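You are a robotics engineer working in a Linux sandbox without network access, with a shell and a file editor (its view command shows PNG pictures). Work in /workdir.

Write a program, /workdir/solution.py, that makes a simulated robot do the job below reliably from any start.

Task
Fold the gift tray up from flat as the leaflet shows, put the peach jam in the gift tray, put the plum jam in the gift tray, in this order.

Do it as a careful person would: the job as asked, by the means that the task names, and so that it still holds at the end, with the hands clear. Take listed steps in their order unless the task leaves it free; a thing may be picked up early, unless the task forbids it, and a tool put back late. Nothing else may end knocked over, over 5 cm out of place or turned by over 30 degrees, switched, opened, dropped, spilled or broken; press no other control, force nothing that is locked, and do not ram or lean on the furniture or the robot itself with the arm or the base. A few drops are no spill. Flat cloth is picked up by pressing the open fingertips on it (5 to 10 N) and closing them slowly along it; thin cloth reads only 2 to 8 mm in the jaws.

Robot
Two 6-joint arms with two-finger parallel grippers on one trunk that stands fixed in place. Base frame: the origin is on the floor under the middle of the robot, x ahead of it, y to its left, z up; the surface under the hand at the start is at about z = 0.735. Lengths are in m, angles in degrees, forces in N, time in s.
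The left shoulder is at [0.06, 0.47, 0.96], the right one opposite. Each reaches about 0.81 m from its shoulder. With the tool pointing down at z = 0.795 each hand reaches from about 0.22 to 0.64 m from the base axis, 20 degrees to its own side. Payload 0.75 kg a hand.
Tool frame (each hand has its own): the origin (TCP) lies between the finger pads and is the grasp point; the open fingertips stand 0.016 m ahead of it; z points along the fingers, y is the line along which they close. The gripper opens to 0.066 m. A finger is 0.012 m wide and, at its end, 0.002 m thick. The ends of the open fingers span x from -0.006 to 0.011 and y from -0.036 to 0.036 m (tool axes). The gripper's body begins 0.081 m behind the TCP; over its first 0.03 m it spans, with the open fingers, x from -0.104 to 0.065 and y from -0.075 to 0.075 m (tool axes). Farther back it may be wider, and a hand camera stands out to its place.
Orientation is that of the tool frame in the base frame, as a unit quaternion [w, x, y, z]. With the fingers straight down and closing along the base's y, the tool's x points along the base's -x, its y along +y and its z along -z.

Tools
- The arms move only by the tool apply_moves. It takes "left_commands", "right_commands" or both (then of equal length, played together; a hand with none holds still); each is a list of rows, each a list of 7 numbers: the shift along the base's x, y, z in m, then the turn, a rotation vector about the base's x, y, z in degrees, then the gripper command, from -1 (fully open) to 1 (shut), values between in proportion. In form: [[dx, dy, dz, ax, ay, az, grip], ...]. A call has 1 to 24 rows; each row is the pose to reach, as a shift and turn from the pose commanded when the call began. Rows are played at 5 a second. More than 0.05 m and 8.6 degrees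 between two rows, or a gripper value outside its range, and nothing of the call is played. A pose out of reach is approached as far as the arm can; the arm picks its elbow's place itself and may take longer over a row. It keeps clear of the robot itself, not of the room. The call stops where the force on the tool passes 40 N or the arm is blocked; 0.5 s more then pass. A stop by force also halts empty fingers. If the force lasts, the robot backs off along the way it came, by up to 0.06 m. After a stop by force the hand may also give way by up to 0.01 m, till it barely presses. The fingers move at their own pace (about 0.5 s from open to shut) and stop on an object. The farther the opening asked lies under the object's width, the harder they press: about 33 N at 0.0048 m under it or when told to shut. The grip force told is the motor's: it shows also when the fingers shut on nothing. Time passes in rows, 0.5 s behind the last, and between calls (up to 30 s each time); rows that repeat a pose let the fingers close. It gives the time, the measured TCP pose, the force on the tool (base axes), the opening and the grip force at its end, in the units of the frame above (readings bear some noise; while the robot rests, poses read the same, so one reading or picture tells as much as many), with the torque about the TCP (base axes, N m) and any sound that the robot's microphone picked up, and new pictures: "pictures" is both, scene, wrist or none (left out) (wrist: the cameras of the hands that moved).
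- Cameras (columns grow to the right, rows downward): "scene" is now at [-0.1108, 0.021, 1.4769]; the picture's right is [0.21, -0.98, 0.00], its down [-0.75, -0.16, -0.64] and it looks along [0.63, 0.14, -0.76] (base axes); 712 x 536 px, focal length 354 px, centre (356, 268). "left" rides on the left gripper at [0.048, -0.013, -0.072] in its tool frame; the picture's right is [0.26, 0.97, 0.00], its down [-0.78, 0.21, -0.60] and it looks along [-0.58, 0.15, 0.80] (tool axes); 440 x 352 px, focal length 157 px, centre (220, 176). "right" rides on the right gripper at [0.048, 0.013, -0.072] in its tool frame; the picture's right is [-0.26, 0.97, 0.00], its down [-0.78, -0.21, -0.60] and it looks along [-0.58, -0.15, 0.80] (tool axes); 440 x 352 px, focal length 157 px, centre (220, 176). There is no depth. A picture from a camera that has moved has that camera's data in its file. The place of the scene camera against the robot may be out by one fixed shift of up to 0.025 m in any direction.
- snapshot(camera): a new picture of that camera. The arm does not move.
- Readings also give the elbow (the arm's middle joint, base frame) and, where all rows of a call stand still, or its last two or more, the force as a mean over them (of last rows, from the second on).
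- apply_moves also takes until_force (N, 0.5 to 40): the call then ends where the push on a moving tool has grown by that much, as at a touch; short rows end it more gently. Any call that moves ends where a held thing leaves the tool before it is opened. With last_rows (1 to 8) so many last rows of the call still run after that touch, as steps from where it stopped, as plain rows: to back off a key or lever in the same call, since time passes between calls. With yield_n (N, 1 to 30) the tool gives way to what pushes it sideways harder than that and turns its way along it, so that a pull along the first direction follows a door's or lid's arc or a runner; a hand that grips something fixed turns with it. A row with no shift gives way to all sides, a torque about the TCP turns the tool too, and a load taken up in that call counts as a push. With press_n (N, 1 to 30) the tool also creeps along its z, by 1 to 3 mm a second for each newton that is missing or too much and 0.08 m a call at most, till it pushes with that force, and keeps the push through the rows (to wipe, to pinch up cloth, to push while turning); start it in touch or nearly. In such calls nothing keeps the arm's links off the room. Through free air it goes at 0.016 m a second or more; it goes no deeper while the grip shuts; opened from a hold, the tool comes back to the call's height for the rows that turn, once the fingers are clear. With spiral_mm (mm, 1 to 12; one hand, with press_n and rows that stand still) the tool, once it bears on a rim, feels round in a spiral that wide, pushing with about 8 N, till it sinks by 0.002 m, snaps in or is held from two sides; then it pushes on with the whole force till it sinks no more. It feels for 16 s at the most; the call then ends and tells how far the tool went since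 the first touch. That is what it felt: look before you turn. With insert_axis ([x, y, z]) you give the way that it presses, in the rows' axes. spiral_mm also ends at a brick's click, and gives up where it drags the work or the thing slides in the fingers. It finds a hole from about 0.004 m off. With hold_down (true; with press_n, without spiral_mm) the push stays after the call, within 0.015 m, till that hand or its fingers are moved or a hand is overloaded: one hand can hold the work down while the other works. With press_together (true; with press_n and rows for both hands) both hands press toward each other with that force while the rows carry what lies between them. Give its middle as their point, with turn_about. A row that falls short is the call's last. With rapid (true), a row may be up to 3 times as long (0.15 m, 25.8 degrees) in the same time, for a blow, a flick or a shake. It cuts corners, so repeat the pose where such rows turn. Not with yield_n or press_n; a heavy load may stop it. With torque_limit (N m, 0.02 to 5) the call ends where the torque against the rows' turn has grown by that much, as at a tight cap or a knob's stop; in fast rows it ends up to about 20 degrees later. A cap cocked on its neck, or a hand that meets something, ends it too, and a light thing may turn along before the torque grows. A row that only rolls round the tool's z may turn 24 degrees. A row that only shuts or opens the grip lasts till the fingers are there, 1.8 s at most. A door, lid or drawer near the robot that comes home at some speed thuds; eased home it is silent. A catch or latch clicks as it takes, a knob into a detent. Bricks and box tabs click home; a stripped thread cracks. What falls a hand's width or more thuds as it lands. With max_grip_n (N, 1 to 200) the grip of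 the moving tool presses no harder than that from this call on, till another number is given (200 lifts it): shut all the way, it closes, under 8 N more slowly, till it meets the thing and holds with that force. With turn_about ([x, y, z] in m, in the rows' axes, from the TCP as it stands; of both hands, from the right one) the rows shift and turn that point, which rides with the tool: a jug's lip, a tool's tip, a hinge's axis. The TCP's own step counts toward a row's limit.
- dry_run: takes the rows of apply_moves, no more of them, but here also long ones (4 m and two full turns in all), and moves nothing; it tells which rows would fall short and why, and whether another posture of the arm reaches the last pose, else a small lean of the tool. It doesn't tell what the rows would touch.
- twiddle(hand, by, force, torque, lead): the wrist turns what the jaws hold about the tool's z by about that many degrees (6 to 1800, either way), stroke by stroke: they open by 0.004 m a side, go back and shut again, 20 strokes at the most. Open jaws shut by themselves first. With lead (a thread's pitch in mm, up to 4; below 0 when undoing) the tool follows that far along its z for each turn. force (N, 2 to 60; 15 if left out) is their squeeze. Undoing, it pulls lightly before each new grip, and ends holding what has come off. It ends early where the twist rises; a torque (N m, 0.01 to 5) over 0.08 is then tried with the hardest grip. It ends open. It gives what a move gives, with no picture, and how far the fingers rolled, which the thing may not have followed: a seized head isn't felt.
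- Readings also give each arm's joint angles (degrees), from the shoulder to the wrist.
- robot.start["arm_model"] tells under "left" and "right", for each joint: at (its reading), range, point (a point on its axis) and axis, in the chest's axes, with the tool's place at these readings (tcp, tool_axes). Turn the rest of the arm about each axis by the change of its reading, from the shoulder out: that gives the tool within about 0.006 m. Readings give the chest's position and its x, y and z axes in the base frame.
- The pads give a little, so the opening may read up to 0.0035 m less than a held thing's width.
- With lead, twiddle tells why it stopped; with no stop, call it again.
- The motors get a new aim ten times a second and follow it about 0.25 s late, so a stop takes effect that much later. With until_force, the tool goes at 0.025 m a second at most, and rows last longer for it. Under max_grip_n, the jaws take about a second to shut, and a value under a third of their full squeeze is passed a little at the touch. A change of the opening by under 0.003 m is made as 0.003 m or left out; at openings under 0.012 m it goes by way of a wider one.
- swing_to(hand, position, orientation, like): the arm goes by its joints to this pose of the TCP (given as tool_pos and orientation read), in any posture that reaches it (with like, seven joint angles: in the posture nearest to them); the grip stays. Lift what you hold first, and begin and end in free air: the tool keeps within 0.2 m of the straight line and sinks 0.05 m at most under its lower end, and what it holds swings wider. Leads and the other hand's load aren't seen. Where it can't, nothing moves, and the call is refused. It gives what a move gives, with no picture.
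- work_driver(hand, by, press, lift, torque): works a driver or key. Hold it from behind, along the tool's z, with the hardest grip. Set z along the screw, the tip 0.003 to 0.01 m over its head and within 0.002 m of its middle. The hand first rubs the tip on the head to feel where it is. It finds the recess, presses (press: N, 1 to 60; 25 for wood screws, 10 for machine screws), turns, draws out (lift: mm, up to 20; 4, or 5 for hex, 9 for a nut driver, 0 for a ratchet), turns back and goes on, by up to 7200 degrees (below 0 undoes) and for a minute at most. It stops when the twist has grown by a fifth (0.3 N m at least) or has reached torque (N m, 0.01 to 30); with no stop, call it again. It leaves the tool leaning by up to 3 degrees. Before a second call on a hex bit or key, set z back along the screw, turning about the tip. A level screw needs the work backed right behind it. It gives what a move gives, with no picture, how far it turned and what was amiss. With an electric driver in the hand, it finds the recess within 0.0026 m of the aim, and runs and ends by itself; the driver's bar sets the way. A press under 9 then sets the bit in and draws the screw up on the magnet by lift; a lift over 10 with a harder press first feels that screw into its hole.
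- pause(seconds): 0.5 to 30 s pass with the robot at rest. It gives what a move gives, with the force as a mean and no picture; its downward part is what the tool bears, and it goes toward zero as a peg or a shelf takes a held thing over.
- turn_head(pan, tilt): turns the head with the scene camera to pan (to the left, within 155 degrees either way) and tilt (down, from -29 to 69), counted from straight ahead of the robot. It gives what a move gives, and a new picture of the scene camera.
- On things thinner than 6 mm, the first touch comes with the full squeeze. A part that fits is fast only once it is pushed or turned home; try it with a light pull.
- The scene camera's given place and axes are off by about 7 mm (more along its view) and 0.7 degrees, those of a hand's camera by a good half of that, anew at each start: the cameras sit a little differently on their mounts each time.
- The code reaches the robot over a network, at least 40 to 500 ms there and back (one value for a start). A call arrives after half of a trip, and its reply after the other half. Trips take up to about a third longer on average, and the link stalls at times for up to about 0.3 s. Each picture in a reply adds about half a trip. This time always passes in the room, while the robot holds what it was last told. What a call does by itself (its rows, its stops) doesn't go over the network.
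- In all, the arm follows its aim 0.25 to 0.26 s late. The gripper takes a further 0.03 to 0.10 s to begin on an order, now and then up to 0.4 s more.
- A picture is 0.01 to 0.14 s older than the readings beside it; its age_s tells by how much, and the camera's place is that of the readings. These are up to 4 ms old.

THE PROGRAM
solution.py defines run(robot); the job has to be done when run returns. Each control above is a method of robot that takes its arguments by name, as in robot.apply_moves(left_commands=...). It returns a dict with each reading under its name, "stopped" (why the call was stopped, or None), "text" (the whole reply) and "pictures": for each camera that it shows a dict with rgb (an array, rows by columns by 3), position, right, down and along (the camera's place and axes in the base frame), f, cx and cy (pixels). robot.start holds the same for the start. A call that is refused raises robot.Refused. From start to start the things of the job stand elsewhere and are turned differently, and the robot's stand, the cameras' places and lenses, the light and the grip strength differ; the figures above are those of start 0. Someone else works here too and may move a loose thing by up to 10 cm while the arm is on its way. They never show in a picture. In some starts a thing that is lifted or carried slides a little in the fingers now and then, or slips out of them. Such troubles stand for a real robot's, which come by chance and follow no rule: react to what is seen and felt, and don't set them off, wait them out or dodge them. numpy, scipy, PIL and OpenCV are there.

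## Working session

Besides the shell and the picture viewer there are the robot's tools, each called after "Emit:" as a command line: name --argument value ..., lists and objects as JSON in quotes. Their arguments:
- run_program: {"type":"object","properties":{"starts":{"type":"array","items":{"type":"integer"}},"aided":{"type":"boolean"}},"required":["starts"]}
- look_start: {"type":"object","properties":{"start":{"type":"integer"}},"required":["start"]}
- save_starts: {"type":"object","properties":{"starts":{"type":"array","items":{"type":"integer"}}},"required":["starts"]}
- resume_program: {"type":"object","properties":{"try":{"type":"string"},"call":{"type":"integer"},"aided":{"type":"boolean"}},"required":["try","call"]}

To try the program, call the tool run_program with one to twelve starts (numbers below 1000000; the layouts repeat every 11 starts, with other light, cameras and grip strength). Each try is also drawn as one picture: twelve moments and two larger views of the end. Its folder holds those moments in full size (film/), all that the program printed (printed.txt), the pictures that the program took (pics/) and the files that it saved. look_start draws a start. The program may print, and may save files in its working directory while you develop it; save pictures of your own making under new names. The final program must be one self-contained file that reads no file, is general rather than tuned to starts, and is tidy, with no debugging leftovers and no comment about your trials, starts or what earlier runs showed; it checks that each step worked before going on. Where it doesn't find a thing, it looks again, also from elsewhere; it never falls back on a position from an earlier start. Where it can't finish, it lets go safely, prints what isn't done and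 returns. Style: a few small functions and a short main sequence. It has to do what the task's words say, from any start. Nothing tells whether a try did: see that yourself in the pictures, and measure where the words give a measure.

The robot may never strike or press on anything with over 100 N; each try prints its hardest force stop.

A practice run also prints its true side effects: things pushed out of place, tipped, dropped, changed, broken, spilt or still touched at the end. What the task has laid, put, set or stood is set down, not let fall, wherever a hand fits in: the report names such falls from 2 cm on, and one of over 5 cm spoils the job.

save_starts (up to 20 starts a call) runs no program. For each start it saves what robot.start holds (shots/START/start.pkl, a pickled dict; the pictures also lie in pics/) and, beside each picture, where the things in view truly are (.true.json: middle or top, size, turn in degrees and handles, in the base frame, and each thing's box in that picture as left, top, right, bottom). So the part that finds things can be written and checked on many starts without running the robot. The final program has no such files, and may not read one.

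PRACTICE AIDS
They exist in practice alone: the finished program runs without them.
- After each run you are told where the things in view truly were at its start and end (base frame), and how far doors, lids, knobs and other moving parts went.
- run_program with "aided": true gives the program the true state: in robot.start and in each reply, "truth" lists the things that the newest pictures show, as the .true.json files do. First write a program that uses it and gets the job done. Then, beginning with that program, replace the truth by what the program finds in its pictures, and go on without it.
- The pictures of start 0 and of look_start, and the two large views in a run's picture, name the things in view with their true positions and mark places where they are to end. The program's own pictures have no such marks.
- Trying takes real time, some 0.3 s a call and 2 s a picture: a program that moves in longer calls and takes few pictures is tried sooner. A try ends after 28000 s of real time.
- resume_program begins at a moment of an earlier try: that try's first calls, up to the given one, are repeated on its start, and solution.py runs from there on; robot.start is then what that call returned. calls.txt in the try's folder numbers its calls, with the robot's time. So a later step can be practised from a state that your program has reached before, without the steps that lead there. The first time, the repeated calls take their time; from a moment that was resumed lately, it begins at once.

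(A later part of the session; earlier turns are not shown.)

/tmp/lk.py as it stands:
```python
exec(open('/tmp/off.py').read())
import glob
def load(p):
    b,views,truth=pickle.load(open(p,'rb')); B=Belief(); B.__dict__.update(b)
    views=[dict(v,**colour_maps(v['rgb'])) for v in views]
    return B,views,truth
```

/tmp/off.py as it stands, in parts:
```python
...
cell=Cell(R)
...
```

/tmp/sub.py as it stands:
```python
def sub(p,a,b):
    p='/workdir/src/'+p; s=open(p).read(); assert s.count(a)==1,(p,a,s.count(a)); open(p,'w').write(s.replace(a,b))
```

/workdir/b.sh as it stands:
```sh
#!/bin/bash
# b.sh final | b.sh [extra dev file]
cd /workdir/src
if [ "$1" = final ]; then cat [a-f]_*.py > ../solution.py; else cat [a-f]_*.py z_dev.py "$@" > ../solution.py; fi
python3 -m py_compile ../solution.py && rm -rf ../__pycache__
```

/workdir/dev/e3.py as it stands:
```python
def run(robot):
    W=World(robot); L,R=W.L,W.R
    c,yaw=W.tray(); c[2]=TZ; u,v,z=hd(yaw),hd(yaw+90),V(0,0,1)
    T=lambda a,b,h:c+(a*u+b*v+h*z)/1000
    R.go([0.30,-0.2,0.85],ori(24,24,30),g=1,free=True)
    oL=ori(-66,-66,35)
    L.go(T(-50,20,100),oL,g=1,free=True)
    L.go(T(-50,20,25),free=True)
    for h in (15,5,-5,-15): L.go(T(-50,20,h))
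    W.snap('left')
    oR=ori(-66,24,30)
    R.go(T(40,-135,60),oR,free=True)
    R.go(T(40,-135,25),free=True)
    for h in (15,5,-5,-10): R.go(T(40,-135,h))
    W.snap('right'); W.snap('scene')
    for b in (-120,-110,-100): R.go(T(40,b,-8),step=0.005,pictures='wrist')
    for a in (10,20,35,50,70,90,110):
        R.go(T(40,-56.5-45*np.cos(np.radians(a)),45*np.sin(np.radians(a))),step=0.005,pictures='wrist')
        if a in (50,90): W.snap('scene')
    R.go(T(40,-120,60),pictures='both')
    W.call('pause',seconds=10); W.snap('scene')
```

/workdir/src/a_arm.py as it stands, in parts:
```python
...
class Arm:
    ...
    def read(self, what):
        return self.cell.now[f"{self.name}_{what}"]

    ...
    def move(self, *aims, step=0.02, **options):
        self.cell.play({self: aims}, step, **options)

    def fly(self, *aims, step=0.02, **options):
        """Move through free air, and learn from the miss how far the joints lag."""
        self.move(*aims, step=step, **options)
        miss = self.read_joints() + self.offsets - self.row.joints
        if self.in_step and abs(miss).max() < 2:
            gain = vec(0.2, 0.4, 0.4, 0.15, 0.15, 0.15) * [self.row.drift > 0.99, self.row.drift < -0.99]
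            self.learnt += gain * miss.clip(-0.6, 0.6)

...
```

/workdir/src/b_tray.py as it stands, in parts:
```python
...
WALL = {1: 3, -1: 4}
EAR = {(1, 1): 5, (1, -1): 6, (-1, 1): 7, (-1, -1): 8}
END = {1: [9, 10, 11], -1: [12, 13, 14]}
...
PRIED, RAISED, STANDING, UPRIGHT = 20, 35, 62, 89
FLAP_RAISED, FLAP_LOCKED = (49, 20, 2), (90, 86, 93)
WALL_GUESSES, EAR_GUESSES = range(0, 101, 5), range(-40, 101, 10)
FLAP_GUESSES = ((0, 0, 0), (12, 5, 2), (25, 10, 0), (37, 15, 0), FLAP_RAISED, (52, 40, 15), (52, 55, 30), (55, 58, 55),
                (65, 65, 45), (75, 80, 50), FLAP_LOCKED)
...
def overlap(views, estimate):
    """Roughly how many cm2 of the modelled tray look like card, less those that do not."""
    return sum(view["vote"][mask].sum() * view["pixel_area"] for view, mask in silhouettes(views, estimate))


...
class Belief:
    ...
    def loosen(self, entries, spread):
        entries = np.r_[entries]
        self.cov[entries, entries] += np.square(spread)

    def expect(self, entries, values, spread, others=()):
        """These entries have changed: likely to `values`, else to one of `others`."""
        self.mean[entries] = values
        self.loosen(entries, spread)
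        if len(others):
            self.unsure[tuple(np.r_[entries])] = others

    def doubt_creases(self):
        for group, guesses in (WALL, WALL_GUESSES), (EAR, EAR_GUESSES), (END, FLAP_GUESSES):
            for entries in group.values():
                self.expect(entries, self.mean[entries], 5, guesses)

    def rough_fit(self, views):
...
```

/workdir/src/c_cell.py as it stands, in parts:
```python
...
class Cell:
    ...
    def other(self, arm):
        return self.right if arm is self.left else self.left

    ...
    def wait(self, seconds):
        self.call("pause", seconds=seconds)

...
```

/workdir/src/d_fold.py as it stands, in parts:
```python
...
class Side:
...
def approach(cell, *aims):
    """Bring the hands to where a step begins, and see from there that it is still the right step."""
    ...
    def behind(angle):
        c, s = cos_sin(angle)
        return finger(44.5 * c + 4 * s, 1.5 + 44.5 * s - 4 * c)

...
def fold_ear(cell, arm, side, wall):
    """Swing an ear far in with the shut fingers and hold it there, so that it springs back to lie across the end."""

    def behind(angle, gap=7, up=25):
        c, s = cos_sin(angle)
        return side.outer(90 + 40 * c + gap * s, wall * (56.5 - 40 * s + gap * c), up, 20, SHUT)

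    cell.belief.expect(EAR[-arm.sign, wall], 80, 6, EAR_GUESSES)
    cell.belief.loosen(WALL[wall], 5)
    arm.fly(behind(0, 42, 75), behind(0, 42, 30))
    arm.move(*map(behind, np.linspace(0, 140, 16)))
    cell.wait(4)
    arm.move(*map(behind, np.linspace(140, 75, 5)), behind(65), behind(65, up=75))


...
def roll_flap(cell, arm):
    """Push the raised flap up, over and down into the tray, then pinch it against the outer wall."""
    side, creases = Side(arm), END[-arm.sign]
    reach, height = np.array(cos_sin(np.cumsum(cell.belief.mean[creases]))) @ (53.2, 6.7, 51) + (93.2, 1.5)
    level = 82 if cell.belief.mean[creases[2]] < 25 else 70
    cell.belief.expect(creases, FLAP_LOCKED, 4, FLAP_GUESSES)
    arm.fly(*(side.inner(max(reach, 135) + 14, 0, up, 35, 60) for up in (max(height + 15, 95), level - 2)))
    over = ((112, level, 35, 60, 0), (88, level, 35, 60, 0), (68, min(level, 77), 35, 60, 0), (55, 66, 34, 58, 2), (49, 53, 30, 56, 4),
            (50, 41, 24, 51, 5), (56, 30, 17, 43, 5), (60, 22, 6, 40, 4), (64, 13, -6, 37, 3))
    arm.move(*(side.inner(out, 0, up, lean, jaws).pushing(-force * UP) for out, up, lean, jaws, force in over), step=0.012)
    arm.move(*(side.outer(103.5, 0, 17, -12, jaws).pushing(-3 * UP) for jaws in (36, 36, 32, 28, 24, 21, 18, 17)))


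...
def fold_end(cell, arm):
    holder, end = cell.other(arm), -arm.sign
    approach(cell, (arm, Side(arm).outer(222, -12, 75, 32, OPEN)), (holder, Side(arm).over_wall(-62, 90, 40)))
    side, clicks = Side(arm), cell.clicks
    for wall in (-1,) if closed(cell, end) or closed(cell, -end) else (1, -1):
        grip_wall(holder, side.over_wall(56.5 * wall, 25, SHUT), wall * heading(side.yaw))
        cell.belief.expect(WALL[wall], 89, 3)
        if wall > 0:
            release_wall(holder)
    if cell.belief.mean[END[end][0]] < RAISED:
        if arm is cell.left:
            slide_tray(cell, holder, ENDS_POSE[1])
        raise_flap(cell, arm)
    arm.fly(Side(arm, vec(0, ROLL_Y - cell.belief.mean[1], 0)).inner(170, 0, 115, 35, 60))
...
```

```bash
cd /workdir; cat /tmp/off.py; cat > /tmp/e2.py <<'EOF'
exec(open('/tmp/lk.py').read())
import re
for r in sys.argv[1:]:
  for d in sorted(glob.glob('runs/%s*'%r)):
    L=open(d+'/dbg.txt').read().split('\n')
    for i,l in enumerate(L):
        m=re.match(r'STEP #\d+ (fold_end|fold_ears) (\w+)',l)
        if not m: continue
        lk=next((x for x in L[i+1:] if x.startswith(' LOOK') or x.startswith('STEP')),'')
        if not lk.startswith(' LOOK'): continue
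        n=int(lk.split()[1][1:])
        B,views,truth=load(d+'/look%03d.pkl'%n)
        if truth is None or len(views)<3: continue
        end=-1 if m[2]=='left' else 1
        out=[]
        for w in (-1,1):
            e=EAR[end,w]; sc=[]
            for g in range(-70,101,10):
                x=B.mean.copy(); x[e]=g; sc.append(overlap(views,x))
            sc=np.array(sc); gs=np.arange(-70,101,10)
            fold=sc[gs>=70].max(); un=sc[gs<60].max()
            out.append('w%+d true %4.0f bel %4.0f best %4d fold-un %5.1f'%(w,truth[e],B.mean[e],gs[sc.argmax()],fold-un))
        print(d[5:],n,m[1],m[2],' | '.join(out),flush=True)
EOF
python3 /tmp/e2.py 089 088 082_start10[1345]
```

```text
import pickle, os, sys
os.chdir('/workdir')
exec(''.join(open('src/'+f).read() for f in sorted(os.listdir('src')) if f[0] in 'abcdef' and f.endswith('.py')))
np.set_printoptions(precision=1, suppress=True, linewidth=200)
class R:
    start=pickle.load(open('shots/0/start.pkl','rb'))
cell=Cell(R)
def cmd(arm,aim):
    q=arm.posture(aim); r=arm.row_for(aim, arm.row._replace(joints=q))
    lim=arm.chain.limits.copy(); arm.chain.limits[1,1]=100
    j=arm.chain.inverse(r.position,r.axes,q); arm.chain.limits[:]=lim
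    return q[1], j[1]
089_start102 152 fold_ears right w-1 true  -31 bel  -33 best  -30 fold-un  -0.8 | w+1 true  -35 bel  -36 best  -30 fold-un  -3.1
089_start102 171 fold_ears left w-1 true  -32 bel  -33 best  -30 fold-un  -7.2 | w+1 true  -35 bel  -36 best  -30 fold-un  -7.0
089_start102 190 fold_end left w-1 true   81 bel   82 best   10 fold-un   0.0 | w+1 true   84 bel   80 best   90 fold-un   4.9
089_start102 237 fold_end right w-1 true   79 bel   82 best   10 fold-un   0.0 | w+1 true   85 bel   85 best  100 fold-un   5.0
089_start106 137 fold_ears right w-1 true  -34 bel  -38 best  -30 fold-un  -3.3 | w+1 true  -38 bel  -39 best  -40 fold-un  -3.0
089_start106 155 fold_ears right w-1 true  -17 bel   80 best  -20 fold-un  -8.4 | w+1 true  -38 bel  -38 best  -40 fold-un  -4.3
089_start106 174 fold_ears left w-1 true  -39 bel  -38 best  -40 fold-un  -4.6 | w+1 true  -38 bel  -38 best  -40 fold-un  -5.7
089_start106 203 fold_ears left w-1 true  -17 bel   80 best  -20 fold-un  -2.3 | w+1 true  -37 bel  -38 best  -40 fold-un  -7.0
089_start106 218 fold_end left w-1 true  -17 bel   80 best  -10 fold-un -17.6 | w+1 true   77 bel   80 best   90 fold-un   5.1
089_start106 265 fold_end right w-1 true   79 bel   83 best   10 fold-un   0.0 | w+1 true   84 bel   86 best  100 fold-un   5.3
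089_start108 129 fold_ears right w-1 true  -23 bel  -24 best  -20 fold-un  -6.6 | w+1 true  -38 bel  -39 best  -40 fold-un  -2.8
089_start108 148 fold_ears left w-1 true  -23 bel  -23 best  -20 fold-un  -9.5 | w+1 true  -38 bel  -39 best  -40 fold-un  -8.2
089_start108 167 fold_end left w-1 true   79 bel   80 best   10 fold-un  -0.3 | w+1 true   85 bel   80 best   90 fold-un   4.4
089_start108 209 fold_end right w-1 true   80 bel   79 best    0 fold-un  -0.3 | w+1 true   84 bel   84 best  100 fold-un   4.4
089_start109 157 fold_ears right w-1 true  -25 bel  -29 best  -20 fold-un  -4.1 | w+1 true  -35 bel  -35 best  -30 fold-un  -1.8
089_start109 176 fold_ears left w-1 true  -26 bel  -27 best  -30 fold-un  -4.2 | w+1 true  -35 bel  -36 best  -30 fold-un  -8.1
089_start109 195 fold_end left w-1 true   80 bel   82 best   10 fold-un   0.0 | w+1 true   85 bel   80 best   90 fold-un   5.0
089_start109 237 fold_end right w-1 true   78 bel   80 best    0 fold-un   0.0 | w+1 true   84 bel   85 best  100 fold-un   4.2
088_start101 122 fold_ears right w-1 true  -13 bel  -13 best  -10 fold-un  -5.3 | w+1 true  -12 bel  -14 best  -10 fold-un  -7.0
088_start101 147 fold_ears left w-1 true  -13 bel  -14 best  -10 fold-un  -9.3 | w+1 true  -12 bel  -13 best    0 fold-un  -5.9
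088_start101 166 fold_end left w-1 true   79 bel   79 best   10 fold-un   0.0 | w+1 true   83 bel   80 best   90 fold-un   5.5
088_start101 208 fold_end right w-1 true   79 bel   81 best   10 fold-un   0.0 | w+1 true   82 bel   82 best  100 fold-un   5.3
088_start102 128 fold_ears right w-1 true  -31 bel  -35 best  -30 fold-un  -1.5 | w+1 true  -11 bel  -13 best  -10 fold-un  -8.7
088_start102 147 fold_ears left w-1 true  -33 bel  -34 best  -30 fold-un  -5.8 | w+1 true  -11 bel  -12 best    0 fold-un  -7.0
088_start102 166 fold_end left w-1 true   80 bel   81 best    0 fold-un  -2.7 | w+1 true   81 bel   80 best   90 fold-un   5.8
088_start102 216 fold_end left w-1 true   87 bel   80 best   50 fold-un  -0.5 | w+1 true   82 bel   81 best   70 fold-un   0.3
088_start102 242 fold_end left w-1 true   87 bel   80 best   50 fold-un  -0.3 | w+1 true   82 bel   81 best   50 fold-un   0.0
088_start102 278 fold_end left w-1 true   87 bel   80 best   50 fold-un  -0.3 | w+1 true   82 bel   81 best   70 fold-un   0.1
088_start102 316 fold_end left w-1 true   86 bel   80 best   40 fold-un  -0.4 | w+1 true   82 bel   81 best   50 fold-un  -0.1
088_start102 354 fold_end left w-1 true   86 bel   80 best   40 fold-un  -0.2 | w+1 true   82 bel   81 best   50 fold-un  -0.1
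088_start102 404 fold_end left w-1 true   86 bel   80 best   30 fold-un  -0.4 | w+1 true   82 bel   81 best   40 fold-un   0.0
088_start102 443 fold_end left w-1 true   87 bel   80 best   50 fold-un  -0.9 | w+1 true   82 bel   81 best   60 fold-un   0.2
088_start102 481 fold_end left w-1 true   86 bel   80 best   50 fold-un  -0.5 | w+1 true   82 bel   81 best   70 fold-un   0.2
088_start102 531 fold_end left w-1 true   86 bel   80 best   30 fold-un  -0.4 | w+1 true   82 bel   81 best   40 fold-un   0.0
088_start102 570 fold_end left w-1 true   86 bel   80 best   50 fold-un  -0.7 | w+1 true   82 bel   81 best   60 fold-un   0.0
088_start102 619 fold_end left w-1 true   86 bel   80 best   30 fold-un  -0.2 | w+1 true   82 bel   81 best   40 fold-un   0.0
088_start102 658 fold_end left w-1 true   87 bel   80 best   50 fold-un  -1.4 | w+1 true   82 bel   81 best   70 fold-un   0.5
088_start102 696 fold_end left w-1 true   87 bel   80 best   40 fold-un  -1.2 | w+1 true   82 bel   81 best   60 fold-un   0.1
088_start102 746 fold_end left w-1 true   87 bel   80 best   30 fold-un  -0.4 | w+1 true   82 bel   81 best   40 fold-un   0.0
088_start107 127 fold_ears right w-1 true  -29 bel  -30 best  100 fold-un   0.4 | w+1 true  -14 bel  -15 best  -10 fold-un  -8.4
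088_start107 146 fold_ears left w-1 true  -29 bel  -31 best  -30 fold-un  -6.2 | w+1 true  -14 bel  -15 best  -10 fold-un  -4.8
088_start107 165 fold_end left w-1 true   79 bel   79 best    0 fold-un  -2.1 | w+1 true   82 bel   80 best   90 fold-un   6.4
088_start107 207 fold_end right w-1 true   81 bel   84 best    0 fold-un  -1.1 | w+1 true   83 bel   84 best  100 fold-un   5.3
082_start101 420 fold_ears right w-1 true  -15 bel  -15 best  -10 fold-un  -2.2 | w+1 true  -11 bel  -12 best  -10 fold-un  -7.1
082_start101 439 fold_ears left w-1 true  -15 bel  -16 best  -10 fold-un -10.2 | w+1 true  -11 bel  -12 best    0 fold-un  -7.0
082_start101 458 fold_end left w-1 true   79 bel   80 best   10 fold-un   0.0 | w+1 true   83 bel   80 best   90 fold-un   5.9
082_start101 500 fold_end right w-1 true   78 bel   80 best   10 fold-un   0.0 | w+1 true   82 bel   82 best  100 fold-un   4.7
082_start103 258 fold_ears right w-1 true  -15 bel  -16 best   80 fold-un   0.2 | w+1 true  -10 bel  -11 best  -10 fold-un  -7.2
082_start103 277 fold_ears left w-1 true  -15 bel  -16 best  -20 fold-un -11.6 | w+1 true  -10 bel  -11 best    0 fold-un  -8.4
082_start103 296 fold_end left w-1 true   82 bel   82 best   20 fold-un   0.0 | w+1 true   84 bel   80 best   90 fold-un   5.7
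082_start103 338 fold_end right w-1 true   78 bel   80 best    0 fold-un   0.0 | w+1 true   81 bel   81 best   90 fold-un   5.2
082_start104 209 fold_ears right w-1 true  -13 bel  -14 best  -10 fold-un  -2.4 | w+1 true  -11 bel  -12 best  -10 fold-un  -6.7
082_start104 228 fold_ears left w-1 true  -13 bel  -13 best  -10 fold-un  -9.9 | w+1 true  -11 bel  -11 best    0 fold-un  -8.5
082_start104 247 fold_end left w-1 true   79 bel   80 best   10 fold-un   0.0 | w+1 true   82 bel   80 best   90 fold-un   6.3
082_start104 297 fold_end right w-1 true   78 bel   81 best    0 fold-un   0.0 | w+1 true   82 bel   82 best  100 fold-un   5.6
082_start105 124 fold_ears right w-1 true  -19 bel  -19 best  -20 fold-un  -3.5 | w+1 true   -8 bel   -9 best    0 fold-un  -6.7
082_start105 143 fold_ears left w-1 true  -19 bel  -19 best  -20 fold-un  -9.0 | w+1 true   -8 bel   -8 best   40 fold-un  -0.8
082_start105 162 fold_end left w-1 true   79 bel   79 best   10 fold-un  -0.0 | w+1 true   81 bel   80 best   90 fold-un   6.3
082_start105 209 fold_end right w-1 true   83 bel   81 best   10 fold-un   0.0 | w+1 true   84 bel   84 best  100 fold-un   5.3
082_start105 228 fold_end right w-1 true   83 bel   81 best    0 fold-un  -1.2 | w+1 true   84 bel   84 best  100 fold-un   5.0
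082_start105 247 fold_end right w-1 true   83 bel   81 best    0 fold-un  -0.7 | w+1 true   84 bel   84 best  100 fold-un   5.2
082_start105 277 fold_end right w-1 true   83 bel   81 best   10 fold-un   0.0 | w+1 true   84 bel   84 best  100 fold-un   5.5
082_start105 296 fold_end right w-1 true   83 bel   81 best    0 fold-un  -1.3 | w+1 true   84 bel   84 best  100 fold-un   4.6
```

```bash
cd /workdir; sed -e 's/for g in range(-70,101,10)/for g in GS/; s/gs=np.arange(-70,101,10)/gs=np.array(GS)/; s/^import re/import re; GS=(-60,-45,-30,-15,40,60,80,95)/' -e "s/(fold_end|fold_ears)/(fold_end)/" /tmp/e2.py > /tmp/e3.py; python3 /tmp/e3.py 089 088_start10[17] 082_start10[134] 081 080 | awk '{print $1,$2,$4,$7,$11,$13,"|",$17,$21,$23}' | column -t
```

```text
bash: column: command not found
```

```bash
cd /workdir; python3 /tmp/e3.py 089 088_start10[17] 082_start10[134] 081 080 > /tmp/o.txt; awk '{print $1,$2,$7,$11,$13,"|",$17,$21,$23}' /tmp/o.txt | sort -k5 -n | head -12; echo; awk '{print $1,$2,$7,$11,$13,"|",$17,$21,$23}' /tmp/o.txt | sort -k9 -n | head -6; wc -l /tmp/o.txt
```

```text
089_start106 218 -17 -15 -12.8 | 77 95 8.4
081_start10 162 79 40 0.0 | 82 95 11.4
081_start10 204 80 40 0.0 | 82 95 7.1
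081_start11 220 81 40 0.0 | 83 95 11.6
081_start11 270 80 40 0.0 | 82 95 6.6
081_start12 208 81 40 0.0 | 83 95 9.8
081_start12 250 79 40 0.0 | 84 95 6.2
081_start16 215 78 40 0.0 | 81 95 8.5
081_start16 257 79 40 0.0 | 83 95 7.1
081_start16 272 79 40 0.0 | 83 95 7.0
081_start16 287 79 40 0.0 | 83 95 6.7
081_start16 302 79 40 0.0 | 83 95 6.5

081_start16 362 79 40 0.0 | 83 95 5.6
081_start16 347 79 40 0.0 | 83 95 5.9
081_start16 377 79 40 0.0 | 83 95 6.0
081_start16 332 79 40 0.0 | 83 95 6.1
089_start109 237 78 40 0.0 | 84 95 6.1
081_start12 250 79 40 0.0 | 84 95 6.2
38 /tmp/o.txt
```

```bash
cd /workdir; cat > /tmp/p.py <<'EOF'
exec(open('/tmp/sub.py').read())
sub('b_tray.py','WALL_GUESSES, EAR_GUESSES = range(0, 101, 5), range(-40, 101, 10)','WALL_GUESSES, EAR_GUESSES = range(0, 101, 5), (-60, -45, -30, -15, 40, 60, 80, 95)')
sub('b_tray.py','''    def doubt_creases(self):
        for group, guesses in (WALL, WALL_GUESSES), (EAR, EAR_GUESSES), (END, FLAP_GUESSES):
            for entries in group.values():
                self.expect(entries, self.mean[entries], 5, guesses)
''','''    def doubt(self, entries, others):
        self.expect(entries, self.mean[entries], 5, others)

    def doubt_creases(self):
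        for group, guesses in (WALL, WALL_GUESSES), (EAR, EAR_GUESSES), (END, FLAP_GUESSES):
            for entries in group.values():
                self.doubt(entries, guesses)
''')
sub('d_fold.py','''    cell.belief.expect(EAR[-arm.sign, wall], 80, 6, EAR_GUESSES)
    cell.belief.loosen(WALL[wall], 5)
    arm.fly(behind(0, 42, 75), behind(0, 42, 30))
    arm.move(*map(behind, np.linspace(0, 140, 16)))
    cell.wait(4)
''','''    cell.belief.doubt(EAR[-arm.sign, wall], EAR_GUESSES)
    cell.belief.loosen(WALL[wall], 5)
    arm.fly(behind(-40, 26, 75), behind(-40, 26, 30))
    arm.move(*map(behind, np.linspace(-35, 140, 20)))
    cell.belief.expect(EAR[-arm.sign, wall], 80, 4, EAR_GUESSES)
    cell.wait(4)
''')
sub('d_fold.py','''    holder, end = cell.other(arm), -arm.sign
    approach(''','''    holder, end = cell.other(arm), -arm.sign
    if cell.belief.mean[END[end][0]] < RAISED:
        for wall in WALL:
            cell.belief.doubt(EAR[end, wall], EAR_GUESSES)
    approach(''')
sub('d_fold.py','''    over = ((112, level, 35, 60, 0), (88, level, 35, 60, 0), (68, min(level, 77), 35, 60, 0), (55, 66, 34, 58, 2), (49, 53, 30, 56, 4),
            (50, 41, 24, 51, 5), (56, 30, 17, 43, 5), (60, 22, 6, 40, 4), (64, 13, -6, 37, 3))
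''','''    over = ((112, level, 35, 60, 0), (88, level, 35, 60, 0), (68, min(level, 77), 35, 60, 0),
            (55, 66, 34, 58, 2), (49, 53, 30, 56, 4), (50, 41, 24, 51, 5),
            (56, 30, 17, 43, 5), (60, 22, 6, 40, 4), (64, 13, -6, 37, 3))
''')
EOF
python3 /tmp/p.py; ./b.sh; cat /tmp/t.py
```

```text
exec(open('/tmp/off.py').read())
import collections, itertools
worst=collections.defaultdict(lambda:np.full(6,99.))
def call(self,name,**k): return dict(stopped=None,text='')
Arm.astray=lambda a:False; Cell.call=call; Cell.look=lambda *a:None; Arm.width=lambda a:2.5; Arm.fly=lambda s,*a,step=0.02,**k:s.move(*a,step=step)
approach=lambda cell,*aims:[arm.travel(aim) for arm,aim in aims]
rf=Arm.row_for
def row_for(arm,aim,last):
    f=sys._getframe(1)
    while f.f_code.co_name in('plan','play','move','<lambda>','travel','<genexpr>','<listcomp>'): f=f.f_back
    key=(arm.name,f.f_code.co_name)
    r=rf(arm,aim,last); j=arm.wide.inverse(r.position,r.axes,r.joints)
    worst[key]=np.minimum(worst[key],np.minimum(j-arm.chain.limits[:,0],arm.chain.limits[:,1]-j)); return r
Arm.row_for=row_for
import copy
def reset(pose,**creases):
    cell.belief=Belief(); cell.belief.mean[:3]=pose
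    for k,v in creases.items(): cell.belief.mean[int(k[1:])]=v
    for a in cell.arms:
        a.wide=copy.deepcopy(a.chain); a.wide.limits=a.wide.limits+[-30,30]
        a.row=rf(a,a.parked(),a.row._replace(joints=a.posture(a.parked())))
def go(name,f,*a):
    try: f(cell,*a)
    except Trouble as t:
        if 'stays' not in str(t): print(name,cell.belief.mean[:3]*[1000,1000,1],t)
for d in itertools.product((-1,1),repeat=3):
    p=WALL_POSES[-1][0]+np.multiply(WALL_POSES[-1][1],d)
    reset(p); go('wallR',fold_wall,cell.right); overfold_wall(cell,cell.right,158)
    reset(p,c4=87); go('carry1',carry_tray,WALL_POSES[1][0]); p=WALL_POSES[1][0]+np.multiply(WALL_POSES[1][1],d)
    reset(p,c4=87); go('wallL',fold_wall,cell.left)
    reset(p,c4=87,c3=87); go('carry',carry_tray,ENDS_POSE)
    p=ENDS_RANGE[0]+np.multiply(ENDS_RANGE[1],d)
    for a in cell.arms:
        reset(p,c4=87,c3=87); go('ears'+a.name,fold_ears,a)
        reset(p,c4=87,c3=87); go('end'+a.name,fold_end,a)
for p in [(.42,-.012,-66),(.464,-.081,-64),(.418,-.121,35),(.482,-.06,-79),(.496,-.041,-59),(.441,-.145,56),(.468,-.049,126),(.42,-.04,162),(.451,-.083,97),(.451,-.143,-86),(.462,-.069,-54)]:
    reset(p); go('shove',shove_blank,WALL_POSES[-1][0])
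for k,v in worst.items():
    if v.min()<8: print(k,v)
```

Emit:
run_program --starts '[106,110,111,112,113,114]' --aided true

```text
start 106: the program ran to its end; ended at 542 s after 293 calls; force stops 0; side effects: none; picture: runs/090_start106/film.png
truly, at the start (base frame, m): gift tray middle [0.42, -0.04, 0.736], turned 162.0 degrees; peach jam middle [0.447, 0.326, 0.782], turned -121.0 degrees; gift tray inside top [0.419, -0.044, 0.738], turned 162.0 degrees; plum jam middle [0.532, 0.256, 0.782], turned -141.0 degrees; gift tray right outer wall middle [0.306, -0.003, 0.736], turned to 0.0 degrees (shut 90.0, open 0.0); gift tray right back ear middle [0.286, -0.082, 0.736], turned to -0.0 degrees (shut 90.0, open 0.0); gift tray right wall top middle [0.278, 0.007, 0.736], turned to -0.0 degrees (shut 90.0, open 0.0); gift tray back wall middle [0.394, -0.119, 0.736], turned to -0.0 degrees (shut 90.0, open 0.0); small jam board middle [0.49, 0.291, 0.741], turned -129.0 degrees; gift tray right front ear middle [0.337, 0.073, 0.736], turned to -0.0 degrees (shut 90.0, open 0.0); gift tray right inner wall middle [0.25, 0.016, 0.736], turned to -0.0 degrees (shut 90.0, open 0.0); gift tray front wall middle [0.447, 0.039, 0.736], turned to -0.0 degrees (shut 90.0, open 0.0); gift tray left outer wall middle [0.534, -0.078, 0.736], turned to 0.0 degrees (shut 90.0, open 0.0); gift tray left back ear middle [0.503, -0.154, 0.736], turned to 0.0 degrees (shut 90.0, open 0.0); gift tray left front ear middle [0.555, 0.001, 0.736], turned to -0.0 degrees (shut 90.0, open 0.0); gift tray left wall top middle [0.562, -0.088, 0.736], turned to -0.0 degrees (shut 90.0, open 0.0)
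truly, at the end (base frame, m): gift tray middle [0.353, -0.045, 0.736], turned 90.0 degrees; peach jam middle [0.351, -0.078, 0.773], turned -163.0 degrees; gift tray inside top [0.349, -0.045, 0.738], turned 90.0 degrees; plum jam middle [0.347, 0.002, 0.773], turned -176.0 degrees; small jam board middle [0.49, 0.291, 0.741], turned -129.0 degrees; gift tray left wall top middle [0.353, -0.135, 0.79], turned to 87.6 degrees (shut 90.0, open 0.0); gift tray left outer wall middle [0.353, -0.138, 0.763], turned to 89.5 degrees (shut 90.0, open 0.0); gift tray left inner wall middle [0.353, -0.131, 0.764], turned to 91.7 degrees (shut 90.0, open 0.0); gift tray left back ear middle [0.321, -0.135, 0.761], turned to 89.5 degrees (shut 90.0, open 0.0); gift tray right wall top middle [0.353, 0.046, 0.79], turned to 88.7 degrees (shut 90.0, open 0.0); gift tray right outer wall middle [0.353, 0.049, 0.763], turned to 89.5 degrees (shut 90.0, open 0.0); gift tray front wall middle [0.41, -0.045, 0.763], turned to 89.4 degrees (shut 90.0, open 0.0); gift tray back wall middle [0.297, -0.044, 0.763], turned to 90.4 degrees (shut 90.0, open 0.0); gift tray right inner wall middle [0.353, 0.042, 0.764], turned to 90.5 degrees (shut 90.0, open 0.0)
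truly, parts that move: gift tray right outer wall turns from 90 (shut) to 0 (open) degrees: 0 at the start, 0 to 90.5 on the way, 89.5 at the end; gift tray right back ear turns from 90 (shut) to 0 (open) degrees: -0 at the start, -59.8 to 143.4 on the way, 89.5 at the end; gift tray right wall top turns from 90 (shut) to 0 (open) degrees: -0 at the start, -0 to 99.4 on the way, 88.7 at the end; gift tray back wall turns from 90 (shut) to 0 (open) degrees: -0 at the start, -0 to 155.2 on the way, 90.4 at the end; gift tray right front ear turns from 90 (shut) to 0 (open) degrees: -0 at the start, -73.1 to 150.6 on the way, 89.5 at the end; gift tray right inner wall turns from 90 (shut) to 0 (open) degrees: -0 at the start, -0 to 107.8 on the way, 90.5 at the end; gift tray front wall turns from 90 (shut) to 0 (open) degrees: -0 at the start, -0 to 159.2 on the way, 89.4 at the end; gift tray left outer wall turns from 90 (shut) to 0 (open) degrees: 0 at the start, 0 to 90.5 on the way, 89.5 at the end
All done.

start 110: the program ran to its end; ended at 518 s after 276 calls; force stops 0; side effects: none; picture: runs/090_start110/film.png
truly, at the start (base frame, m): gift tray middle [0.42, -0.012, 0.736], turned -66.0 degrees; peach jam middle [0.559, 0.241, 0.782], turned 71.0 degrees; gift tray inside top [0.423, -0.01, 0.738], turned -66.0 degrees; plum jam middle [0.461, 0.292, 0.782], turned 51.0 degrees; gift tray front wall middle [0.344, -0.047, 0.736], turned to -0.0 degrees (shut 90.0, open 0.0); gift tray right front ear middle [0.393, -0.15, 0.736], turned to -0.0 degrees (shut 90.0, open 0.0); gift tray right outer wall middle [0.469, -0.121, 0.736], turned to 0.0 degrees (shut 90.0, open 0.0); gift tray left front ear middle [0.298,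 0.058, 0.736], turned to -0.0 degrees (shut 90.0, open 0.0); gift tray right wall top middle [0.482, -0.148, 0.736], turned to -0.0 degrees (shut 90.0, open 0.0); gift tray left outer wall middle [0.37, 0.097, 0.736], turned to 0.0 degrees (shut 90.0, open 0.0); gift tray back wall middle [0.495, 0.022, 0.736], turned to -0.0 degrees (shut 90.0, open 0.0); gift tray left inner wall middle [0.345, 0.151, 0.736], turned to -0.0 degrees (shut 90.0, open 0.0); gift tray right inner wall middle [0.494, -0.175, 0.736], turned to -0.0 degrees (shut 90.0, open 0.0); gift tray left wall top middle [0.358, 0.124, 0.736], turned to -0.0 degrees (shut 90.0, open 0.0); gift tray right back ear middle [0.542, -0.083, 0.736], turned to -0.0 degrees (shut 90.0, open 0.0); gift tray left back ear middle [0.447, 0.126, 0.736], turned to 0.0 degrees (shut 90.0, open 0.0)
truly, at the end (base frame, m): gift tray middle [0.349, -0.046, 0.736], turned -89.0 degrees; peach jam middle [0.347, -0.076, 0.773], turned 33.0 degrees; gift tray inside top [0.353, -0.046, 0.738], turned -89.0 degrees; plum jam middle [0.345, -0.004, 0.773], turned 16.0 degrees; small jam board middle [0.51, 0.267, 0.741], turned 63.0 degrees; gift tray right wall top middle [0.35, -0.136, 0.79], turned to 80.5 degrees (shut 90.0, open 0.0); gift tray right outer wall middle [0.35, -0.139, 0.763], turned to 89.5 degrees (shut 90.0, open 0.0); gift tray right inner wall middle [0.349, -0.132, 0.765], turned to 98.6 degrees (shut 90.0, open 0.0); gift tray right front ear middle [0.318, -0.136, 0.761], turned to 89.5 degrees (shut 90.0, open 0.0); gift tray left wall top middle [0.348, 0.045, 0.789], turned to 89.7 degrees (shut 90.0, open 0.0); gift tray left outer wall middle [0.348, 0.048, 0.763], turned to 89.5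 degrees (shut 90.0, open 0.0); gift tray back wall middle [0.405, -0.045, 0.763], turned to 89.4 degrees (shut 90.0, open 0.0); gift tray front wall middle [0.292, -0.046, 0.763], turned to 90.5 degrees (shut 90.0, open 0.0); gift tray left inner wall middle [0.348, 0.041, 0.763], turned to 89.5 degrees (shut 90.0, open 0.0)
truly, parts that move: gift tray front wall turns from 90 (shut) to 0 (open) degrees: -0 at the start, -0 to 156.3 on the way, 90.5 at the end; gift tray right front ear turns from 90 (shut) to 0 (open) degrees: -0 at the start, -63.7 to 137.3 on the way, 89.5 at the end; gift tray right outer wall turns from 90 (shut) to 0 (open) degrees: 0 at the start, 0 to 90.5 on the way, 89.5 at the end; gift tray left front ear turns from 90 (shut) to 0 (open) degrees: -0 at the start, -63.7 to 136.8 on the way, 89.5 at the end; gift tray right wall top turns from 90 (shut) to 0 (open) degrees: -0 at the start, -0.3 to 99 on the way, 80.5 at the end; gift tray left outer wall turns from 90 (shut) to 0 (open) degrees: 0 at the start, 0 to 90.5 on the way, 89.5 at the end; gift tray back wall turns from 90 (shut) to 0 (open) degrees: -0 at the start, -0 to 159 on the way, 89.4 at the end; gift tray left inner wall turns from 90 (shut) to 0 (open) degrees: -0 at the start, -0 to 108.4 on the way, 89.5 at the end
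All done.

start 111: the program ran to its end; ended at 585 s after 292 calls; force stops 0; side effects: none; picture: runs/090_start111/film.png
truly, at the start (base frame, m): gift tray middle [0.464, -0.081, 0.736], turned -64.0 degrees; peach jam middle [0.624, 0.245, 0.782], turned 102.0 degrees; gift tray inside top [0.468, -0.08, 0.738], turned -64.0 degrees; plum jam middle [0.515, 0.237, 0.782], turned 82.0 degrees; gift tray front wall middle [0.389, -0.118, 0.736], turned to -0.0 degrees (shut 90.0, open 0.0); gift tray left front ear middle [0.341, -0.014, 0.736], turned to -0.0 degrees (shut 90.0, open 0.0); gift tray right front ear middle [0.44, -0.22, 0.736], turned to -0.0 degrees (shut 90.0, open 0.0); gift tray left outer wall middle [0.412, 0.027, 0.736], turned to 0.0 degrees (shut 90.0, open 0.0); gift tray left wall top middle [0.399, 0.053, 0.736], turned to -0.0 degrees (shut 90.0, open 0.0); gift tray right outer wall middle [0.516, -0.189, 0.736], turned to 0.0 degrees (shut 90.0, open 0.0); gift tray left inner wall middle [0.386, 0.08, 0.736], turned to -0.0 degrees (shut 90.0, open 0.0); gift tray back wall middle [0.539, -0.045, 0.736], turned to -0.0 degrees (shut 90.0, open 0.0); gift tray right wall top middle [0.529, -0.216, 0.736], turned to -0.0 degrees (shut 90.0, open 0.0); gift tray left back ear middle [0.488, 0.057, 0.736], turned to 0.0 degrees (shut 90.0, open 0.0); gift tray right inner wall middle [0.542, -0.243, 0.736], turned to -0.0 degrees (shut 90.0, open 0.0); gift tray right back ear middle [0.588, -0.149, 0.736], turned to -0.0 degrees (shut 90.0, open 0.0)
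truly, at the end (base frame, m): gift tray middle [0.351, -0.05, 0.736], turned -92.0 degrees; peach jam middle [0.349, -0.082, 0.773], turned 61.0 degrees; gift tray inside top [0.355, -0.05, 0.738], turned -92.0 degrees; plum jam middle [0.347, -0.003, 0.773], turned 51.0 degrees; gift tray right wall top middle [0.348, -0.14, 0.79], turned to 88.3 degrees (shut 90.0, open 0.0); gift tray right outer wall middle [0.348, -0.144, 0.763], turned to 89.5 degrees (shut 90.0, open 0.0); gift tray right inner wall middle [0.348, -0.137, 0.764], turned to 90.9 degrees (shut 90.0, open 0.0); gift tray right front ear middle [0.317, -0.139, 0.762], turned to 89.5 degrees (shut 90.0, open 0.0); small jam board middle [0.569, 0.241, 0.741], turned 94.0 degrees; gift tray left wall top middle [0.354, 0.04, 0.79], turned to 88.7 degrees (shut 90.0, open 0.0); gift tray back wall middle [0.408, -0.052, 0.763], turned to 89.4 degrees (shut 90.0, open 0.0); gift tray left outer wall middle [0.354, 0.043, 0.763], turned to 89.5 degrees (shut 90.0, open 0.0); gift tray front wall middle [0.294, -0.049, 0.763], turned to 90.1 degrees (shut 90.0, open 0.0)
truly, parts that move: gift tray front wall turns from 90 (shut) to 0 (open) degrees: -0 at the start, -0 to 151.3 on the way, 90.1 at the end; gift tray left front ear turns from 90 (shut) to 0 (open) degrees: -0 at the start, -46.2 to 137.2 on the way, 89.5 at the end; gift tray right front ear turns from 90 (shut) to 0 (open) degrees: -0 at the start, -46.2 to 136.9 on the way, 89.5 at the end; gift tray left outer wall turns from 90 (shut) to 0 (open) degrees: 0 at the start, 0 to 90.5 on the way, 89.5 at the end; gift tray left wall top turns from 90 (shut) to 0 (open) degrees: -0 at the start, -0.1 to 99.2 on the way, 88.7 at the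 end; gift tray right outer wall turns from 90 (shut) to 0 (open) degrees: 0 at the start, 0 to 90.5 on the way, 89.5 at the end; gift tray left inner wall turns from 90 (shut) to 0 (open) degrees: -0 at the start, -0 to 107.6 on the way, 90.5 at the end; gift tray back wall turns from 90 (shut) to 0 (open) degrees: -0 at the start, -0 to 158.8 on the way, 89.4 at the end
Beginning anew: the tray is not to be seen
All done.

start 112: the program ran to its end; ended at 515 s after 282 calls; force stops 0; side effects: none; picture: runs/090_start112/film.png
truly, at the start (base frame, m): gift tray middle [0.418, -0.121, 0.736], turned 35.0 degrees; peach jam middle [0.396, 0.23, 0.782], turned -37.0 degrees; gift tray inside top [0.416, -0.118, 0.738], turned 35.0 degrees; plum jam middle [0.475, 0.308, 0.782], turned -57.0 degrees; gift tray back wall middle [0.37, -0.053, 0.736], turned to -0.0 degrees (shut 90.0, open 0.0); gift tray left back ear middle [0.278, -0.12, 0.736], turned to 0.0 degrees (shut 90.0, open 0.0); small jam board middle [0.436, 0.269, 0.741], turned -45.0 degrees; gift tray left outer wall middle [0.32, -0.19, 0.736], turned to 0.0 degrees (shut 90.0, open 0.0); gift tray left wall top middle [0.296, -0.207, 0.736], turned to -0.0 degrees (shut 90.0, open 0.0); gift tray left inner wall middle [0.272, -0.224, 0.736], turned to -0.0 degrees (shut 90.0, open 0.0); gift tray front wall middle [0.466, -0.189, 0.736], turned to -0.0 degrees (shut 90.0, open 0.0); gift tray left front ear middle [0.372, -0.254, 0.736], turned to -0.0 degrees (shut 90.0, open 0.0); gift tray right back ear middle [0.465, 0.012, 0.736], turned to -0.0 degrees (shut 90.0, open 0.0); gift tray right outer wall middle [0.516, -0.051, 0.736], turned to 0.0 degrees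 (shut 90.0, open 0.0); gift tray right wall top middle [0.541, -0.034, 0.736], turned to -0.0 degrees (shut 90.0, open 0.0); gift tray right front ear middle [0.559, -0.121, 0.736], turned to -0.0 degrees (shut 90.0, open 0.0)
truly, at the end (base frame, m): gift tray middle [0.35, -0.05, 0.736], turned -89.0 degrees; peach jam middle [0.35, -0.085, 0.773], turned -65.0 degrees; gift tray inside top [0.354, -0.05, 0.738], turned -89.0 degrees; plum jam middle [0.347, -0.007, 0.773], turned -95.0 degrees; small jam board middle [0.436, 0.269, 0.741], turned -45.0 degrees; gift tray right wall top middle [0.351, -0.14, 0.79], turned to 87.4 degrees (shut 90.0, open 0.0); gift tray right outer wall middle [0.351, -0.143, 0.763], turned to 89.5 degrees (shut 90.0, open 0.0); gift tray right inner wall middle [0.351, -0.136, 0.764], turned to 91.8 degrees (shut 90.0, open 0.0); gift tray right front ear middle [0.319, -0.14, 0.761], turned to 89.5 degrees (shut 90.0, open 0.0); gift tray left wall top middle [0.349, 0.041, 0.79], turned to 87.7 degrees (shut 90.0, open 0.0); gift tray back wall middle [0.407, -0.049, 0.763], turned to 89.4 degrees (shut 90.0, open 0.0); gift tray left outer wall middle [0.349, 0.044, 0.763], turned to 89.5 degrees (shut 90.0, open 0.0); gift tray front wall middle [0.294, -0.05, 0.763], turned to 90.3 degrees (shut 90.0, open 0.0); gift tray left inner wall middle [0.349, 0.037, 0.764], turned to 91.6 degrees (shut 90.0, open 0.0)
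truly, parts that move: gift tray back wall turns from 90 (shut) to 0 (open) degrees: -0 at the start, -0 to 158.1 on the way, 89.4 at the end; gift tray left back ear turns from 90 (shut) to 0 (open) degrees: 0 at the start, -69.5 to 145.4 on the way, 89.5 at the end; gift tray left outer wall turns from 90 (shut) to 0 (open) degrees: 0 at the start, 0 to 90.5 on the way, 89.5 at the end; gift tray left wall top turns from 90 (shut) to 0 (open) degrees: -0 at the start, -0 to 99.3 on the way, 87.7 at the end; gift tray left inner wall turns from 90 (shut) to 0 (open) degrees: -0 at the start, -0 to 109 on the way, 91.6 at the end; gift tray front wall turns from 90 (shut) to 0 (open) degrees: -0 at the start, -0 to 152.5 on the way, 90.3 at the end; gift tray left front ear turns from 90 (shut) to 0 (open) degrees: -0 at the start, -50.5 to 142.7 on the way, 89.5 at the end; gift tray right back ear turns from 90 (shut) to 0 (open) degrees: -0 at the start, -69.5 to 148 on the way, 89.5 at the end
All done.

start 113: the program ran to its end; ended at 604 s after 287 calls; force stops 0; side effects: none; picture: runs/090_start113/film.png
truly, at the start (base frame, m): gift tray middle [0.482, -0.06, 0.736], turned -79.0 degrees; peach jam middle [0.546, 0.294, 0.782], turned 128.0 degrees; gift tray inside top [0.486, -0.059, 0.738], turned -79.0 degrees; plum jam middle [0.451, 0.239, 0.782], turned 108.0 degrees; gift tray front wall middle [0.401, -0.076, 0.736], turned to -0.0 degrees (shut 90.0, open 0.0); gift tray left front ear middle [0.38, 0.037, 0.736], turned to -0.0 degrees (shut 90.0, open 0.0); gift tray left inner wall middle [0.448, 0.116, 0.736], turned to -0.0 degrees (shut 90.0, open 0.0); gift tray left wall top middle [0.453, 0.087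, 0.736], turned to -0.0 degrees (shut 90.0, open 0.0); gift tray left outer wall middle [0.459, 0.058, 0.736], turned to 0.0 degrees (shut 90.0, open 0.0); gift tray right front ear middle [0.424, -0.188, 0.736], turned to -0.0 degrees (shut 90.0, open 0.0); small jam board middle [0.499, 0.266, 0.741], turned 120.0 degrees; gift tray left back ear middle [0.54, 0.068, 0.736], turned to 0.0 degrees (shut 90.0, open 0.0); gift tray right outer wall middle [0.505, -0.178, 0.736], turned to 0.0 degrees (shut 90.0, open 0.0); gift tray right wall top middle [0.511, -0.207, 0.736], turned to -0.0 degrees (shut 90.0, open 0.0); gift tray back wall middle [0.564, -0.044, 0.736], turned to -0.0 degrees (shut 90.0, open 0.0); gift tray right inner wall middle [0.517, -0.236, 0.736], turned to -0.0 degrees (shut 90.0, open 0.0)
truly, at the end (base frame, m): gift tray middle [0.348, -0.049, 0.736], turned -90.0 degrees; peach jam middle [0.347, -0.083, 0.773], turned 85.0 degrees; gift tray inside top [0.352, -0.049, 0.738], turned -90.0 degrees; plum jam middle [0.345, -0.007, 0.773], turned 80.0 degrees; small jam board middle [0.499, 0.266, 0.741], turned 120.0 degrees; gift tray right wall top middle [0.348, -0.139, 0.79], turned to 87.5 degrees (shut 90.0, open 0.0); gift tray right outer wall middle [0.348, -0.142, 0.763], turned to 89.5 degrees (shut 90.0, open 0.0); gift tray right inner wall middle [0.348, -0.135, 0.764], turned to 91.7 degrees (shut 90.0, open 0.0); gift tray right front ear middle [0.316, -0.139, 0.762], turned to 89.5 degrees (shut 90.0, open 0.0); gift tray left wall top middle [0.349, 0.041, 0.789], turned to 89.0 degrees (shut 90.0, open 0.0); gift tray back wall middle [0.405, -0.049, 0.763], turned to 89.4 degrees (shut 90.0, open 0.0); gift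 tray left outer wall middle [0.349, 0.045, 0.763], turned to 89.5 degrees (shut 90.0, open 0.0); gift tray front wall middle [0.292, -0.048, 0.763], turned to 90.0 degrees (shut 90.0, open 0.0); gift tray left inner wall middle [0.349, 0.038, 0.764], turned to 90.2 degrees (shut 90.0, open 0.0)
truly, parts that move: gift tray front wall turns from 90 (shut) to 0 (open) degrees: -0 at the start, -0 to 156.1 on the way, 90 at the end; gift tray left front ear turns from 90 (shut) to 0 (open) degrees: -0 at the start, -63 to 141.9 on the way, 89.5 at the end; gift tray left inner wall turns from 90 (shut) to 0 (open) degrees: -0 at the start, -0 to 108.4 on the way, 90.2 at the end; gift tray left wall top turns from 90 (shut) to 0 (open) degrees: -0 at the start, -0.1 to 99.2 on the way, 89 at the end; gift tray left outer wall turns from 90 (shut) to 0 (open) degrees: 0 at the start, 0 to 90.5 on the way, 89.5 at the end; gift tray right front ear turns from 90 (shut) to 0 (open) degrees: -0 at the start, -63 to 135.6 on the way, 89.5 at the end; gift tray left back ear turns from 90 (shut) to 0 (open) degrees: 0 at the start, -69 to 143.5 on the way, 89.5 at the end; gift tray right outer wall turns from 90 (shut) to 0 (open) degrees: 0 at the start, 0 to 90.5 on the way, 89.5 at the end
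All done.

start 114: the program ran to its end; ended at 593 s after 303 calls; force stops 1, the hardest at 40 N; side effects: none; picture: runs/090_start114/film.png
truly, at the start (base frame, m): gift tray middle [0.496, -0.041, 0.736], turned -59.0 degrees; peach jam middle [0.385, 0.29, 0.782], turned -121.0 degrees; gift tray inside top [0.5, -0.039, 0.738], turned -59.0 degrees; plum jam middle [0.47, 0.22, 0.782], turned -141.0 degrees; gift tray left front ear middle [0.367, 0.015, 0.736], turned to -0.0 degrees (shut 90.0, open 0.0); gift tray front wall middle [0.425, -0.084, 0.736], turned to -0.0 degrees (shut 90.0, open 0.0); small jam board middle [0.428, 0.255, 0.741], turned -129.0 degrees; gift tray left outer wall middle [0.435, 0.062, 0.736], turned to 0.0 degrees (shut 90.0, open 0.0); gift tray left wall top middle [0.419, 0.087, 0.736], turned to -0.0 degrees (shut 90.0, open 0.0); gift tray left inner wall middle [0.404, 0.113, 0.736], turned to -0.0 degrees (shut 90.0, open 0.0); gift tray right front ear middle [0.485, -0.181, 0.736], turned to -0.0 degrees (shut 90.0, open 0.0); gift tray left back ear middle [0.508, 0.099, 0.736], turned to 0.0 degrees (shut 90.0, open 0.0); gift tray back wall middle [0.568, 0.002, 0.736], turned to -0.0 degrees (shut 90.0, open 0.0); gift tray right outer wall middle [0.558, -0.144, 0.736], turned to 0.0 degrees (shut 90.0, open 0.0); gift tray right wall top middle [0.573, -0.17, 0.736], turned to -0.0 degrees (shut 90.0, open 0.0); gift tray right inner wall middle [0.589, -0.195, 0.736], turned to -0.0 degrees (shut 90.0, open 0.0)
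truly, at the end (base frame, m): gift tray middle [0.338, -0.045, 0.736], turned -89.0 degrees; peach jam middle [0.336, -0.08, 0.773], turned -156.0 degrees; gift tray inside top [0.342, -0.045, 0.738], turned -89.0 degrees; plum jam middle [0.332, -0.001, 0.773], turned -174.0 degrees; small jam board middle [0.428, 0.255, 0.741], turned -129.0 degrees; gift tray right wall top middle [0.34, -0.135, 0.79], turned to 87.9 degrees (shut 90.0, open 0.0); gift tray right outer wall middle [0.34, -0.138, 0.763], turned to 89.5 degrees (shut 90.0, open 0.0); gift tray right inner wall middle [0.34, -0.131, 0.764], turned to 91.3 degrees (shut 90.0, open 0.0); gift tray right front ear middle [0.308, -0.135, 0.762], turned to 89.5 degrees (shut 90.0, open 0.0); gift tray left wall top middle [0.337, 0.045, 0.789], turned to 89.9 degrees (shut 90.0, open 0.0); gift tray left outer wall middle [0.337, 0.049, 0.763], turned to 89.5 degrees (shut 90.0, open 0.0); gift tray back wall middle [0.395, -0.044, 0.763], turned to 89.4 degrees (shut 90.0, open 0.0); gift tray left inner wall middle [0.337, 0.042, 0.763], turned to 89.3 degrees (shut 90.0, open 0.0); gift tray front wall middle [0.282, -0.046, 0.763], turned to 90.1 degrees (shut 90.0, open 0.0)
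truly, parts that move: gift tray left front ear turns from 90 (shut) to 0 (open) degrees: -0 at the start, -41 to 139.2 on the way, 89.5 at the end; gift tray front wall turns from 90 (shut) to 0 (open) degrees: -0 at the start, -0 to 150 on the way, 90.1 at the end; gift tray left outer wall turns from 90 (shut) to 0 (open) degrees: 0 at the start, 0 to 90.5 on the way, 89.5 at the end; gift tray left wall top turns from 90 (shut) to 0 (open) degrees: -0 at the start, -0.1 to 99.2 on the way, 89.9 at the end; gift tray left inner wall turns from 90 (shut) to 0 (open) degrees: -0 at the start, -0 to 100.2 on the way, 89.3 at the end; gift tray right front ear turns from 90 (shut) to 0 (open) degrees: -0 at the start, -41 to 139.2 on the way, 89.5 at the end; gift tray left back ear turns from 90 (shut) to 0 (open) degrees: 0 at the start, -73.6 to 145.7 on the way, 89.5 at the end; gift tray back wall turns from 90 (shut) to 0 (open) degrees: -0 at the start, -0 to 159.4 on the way, 89.4 at the end
Beginning anew: stopped in row 5 (left hand): the force on the tool passed its limit at 40 N (the readings are from after the stop); the commanded pose is now the measured one
All done.
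```

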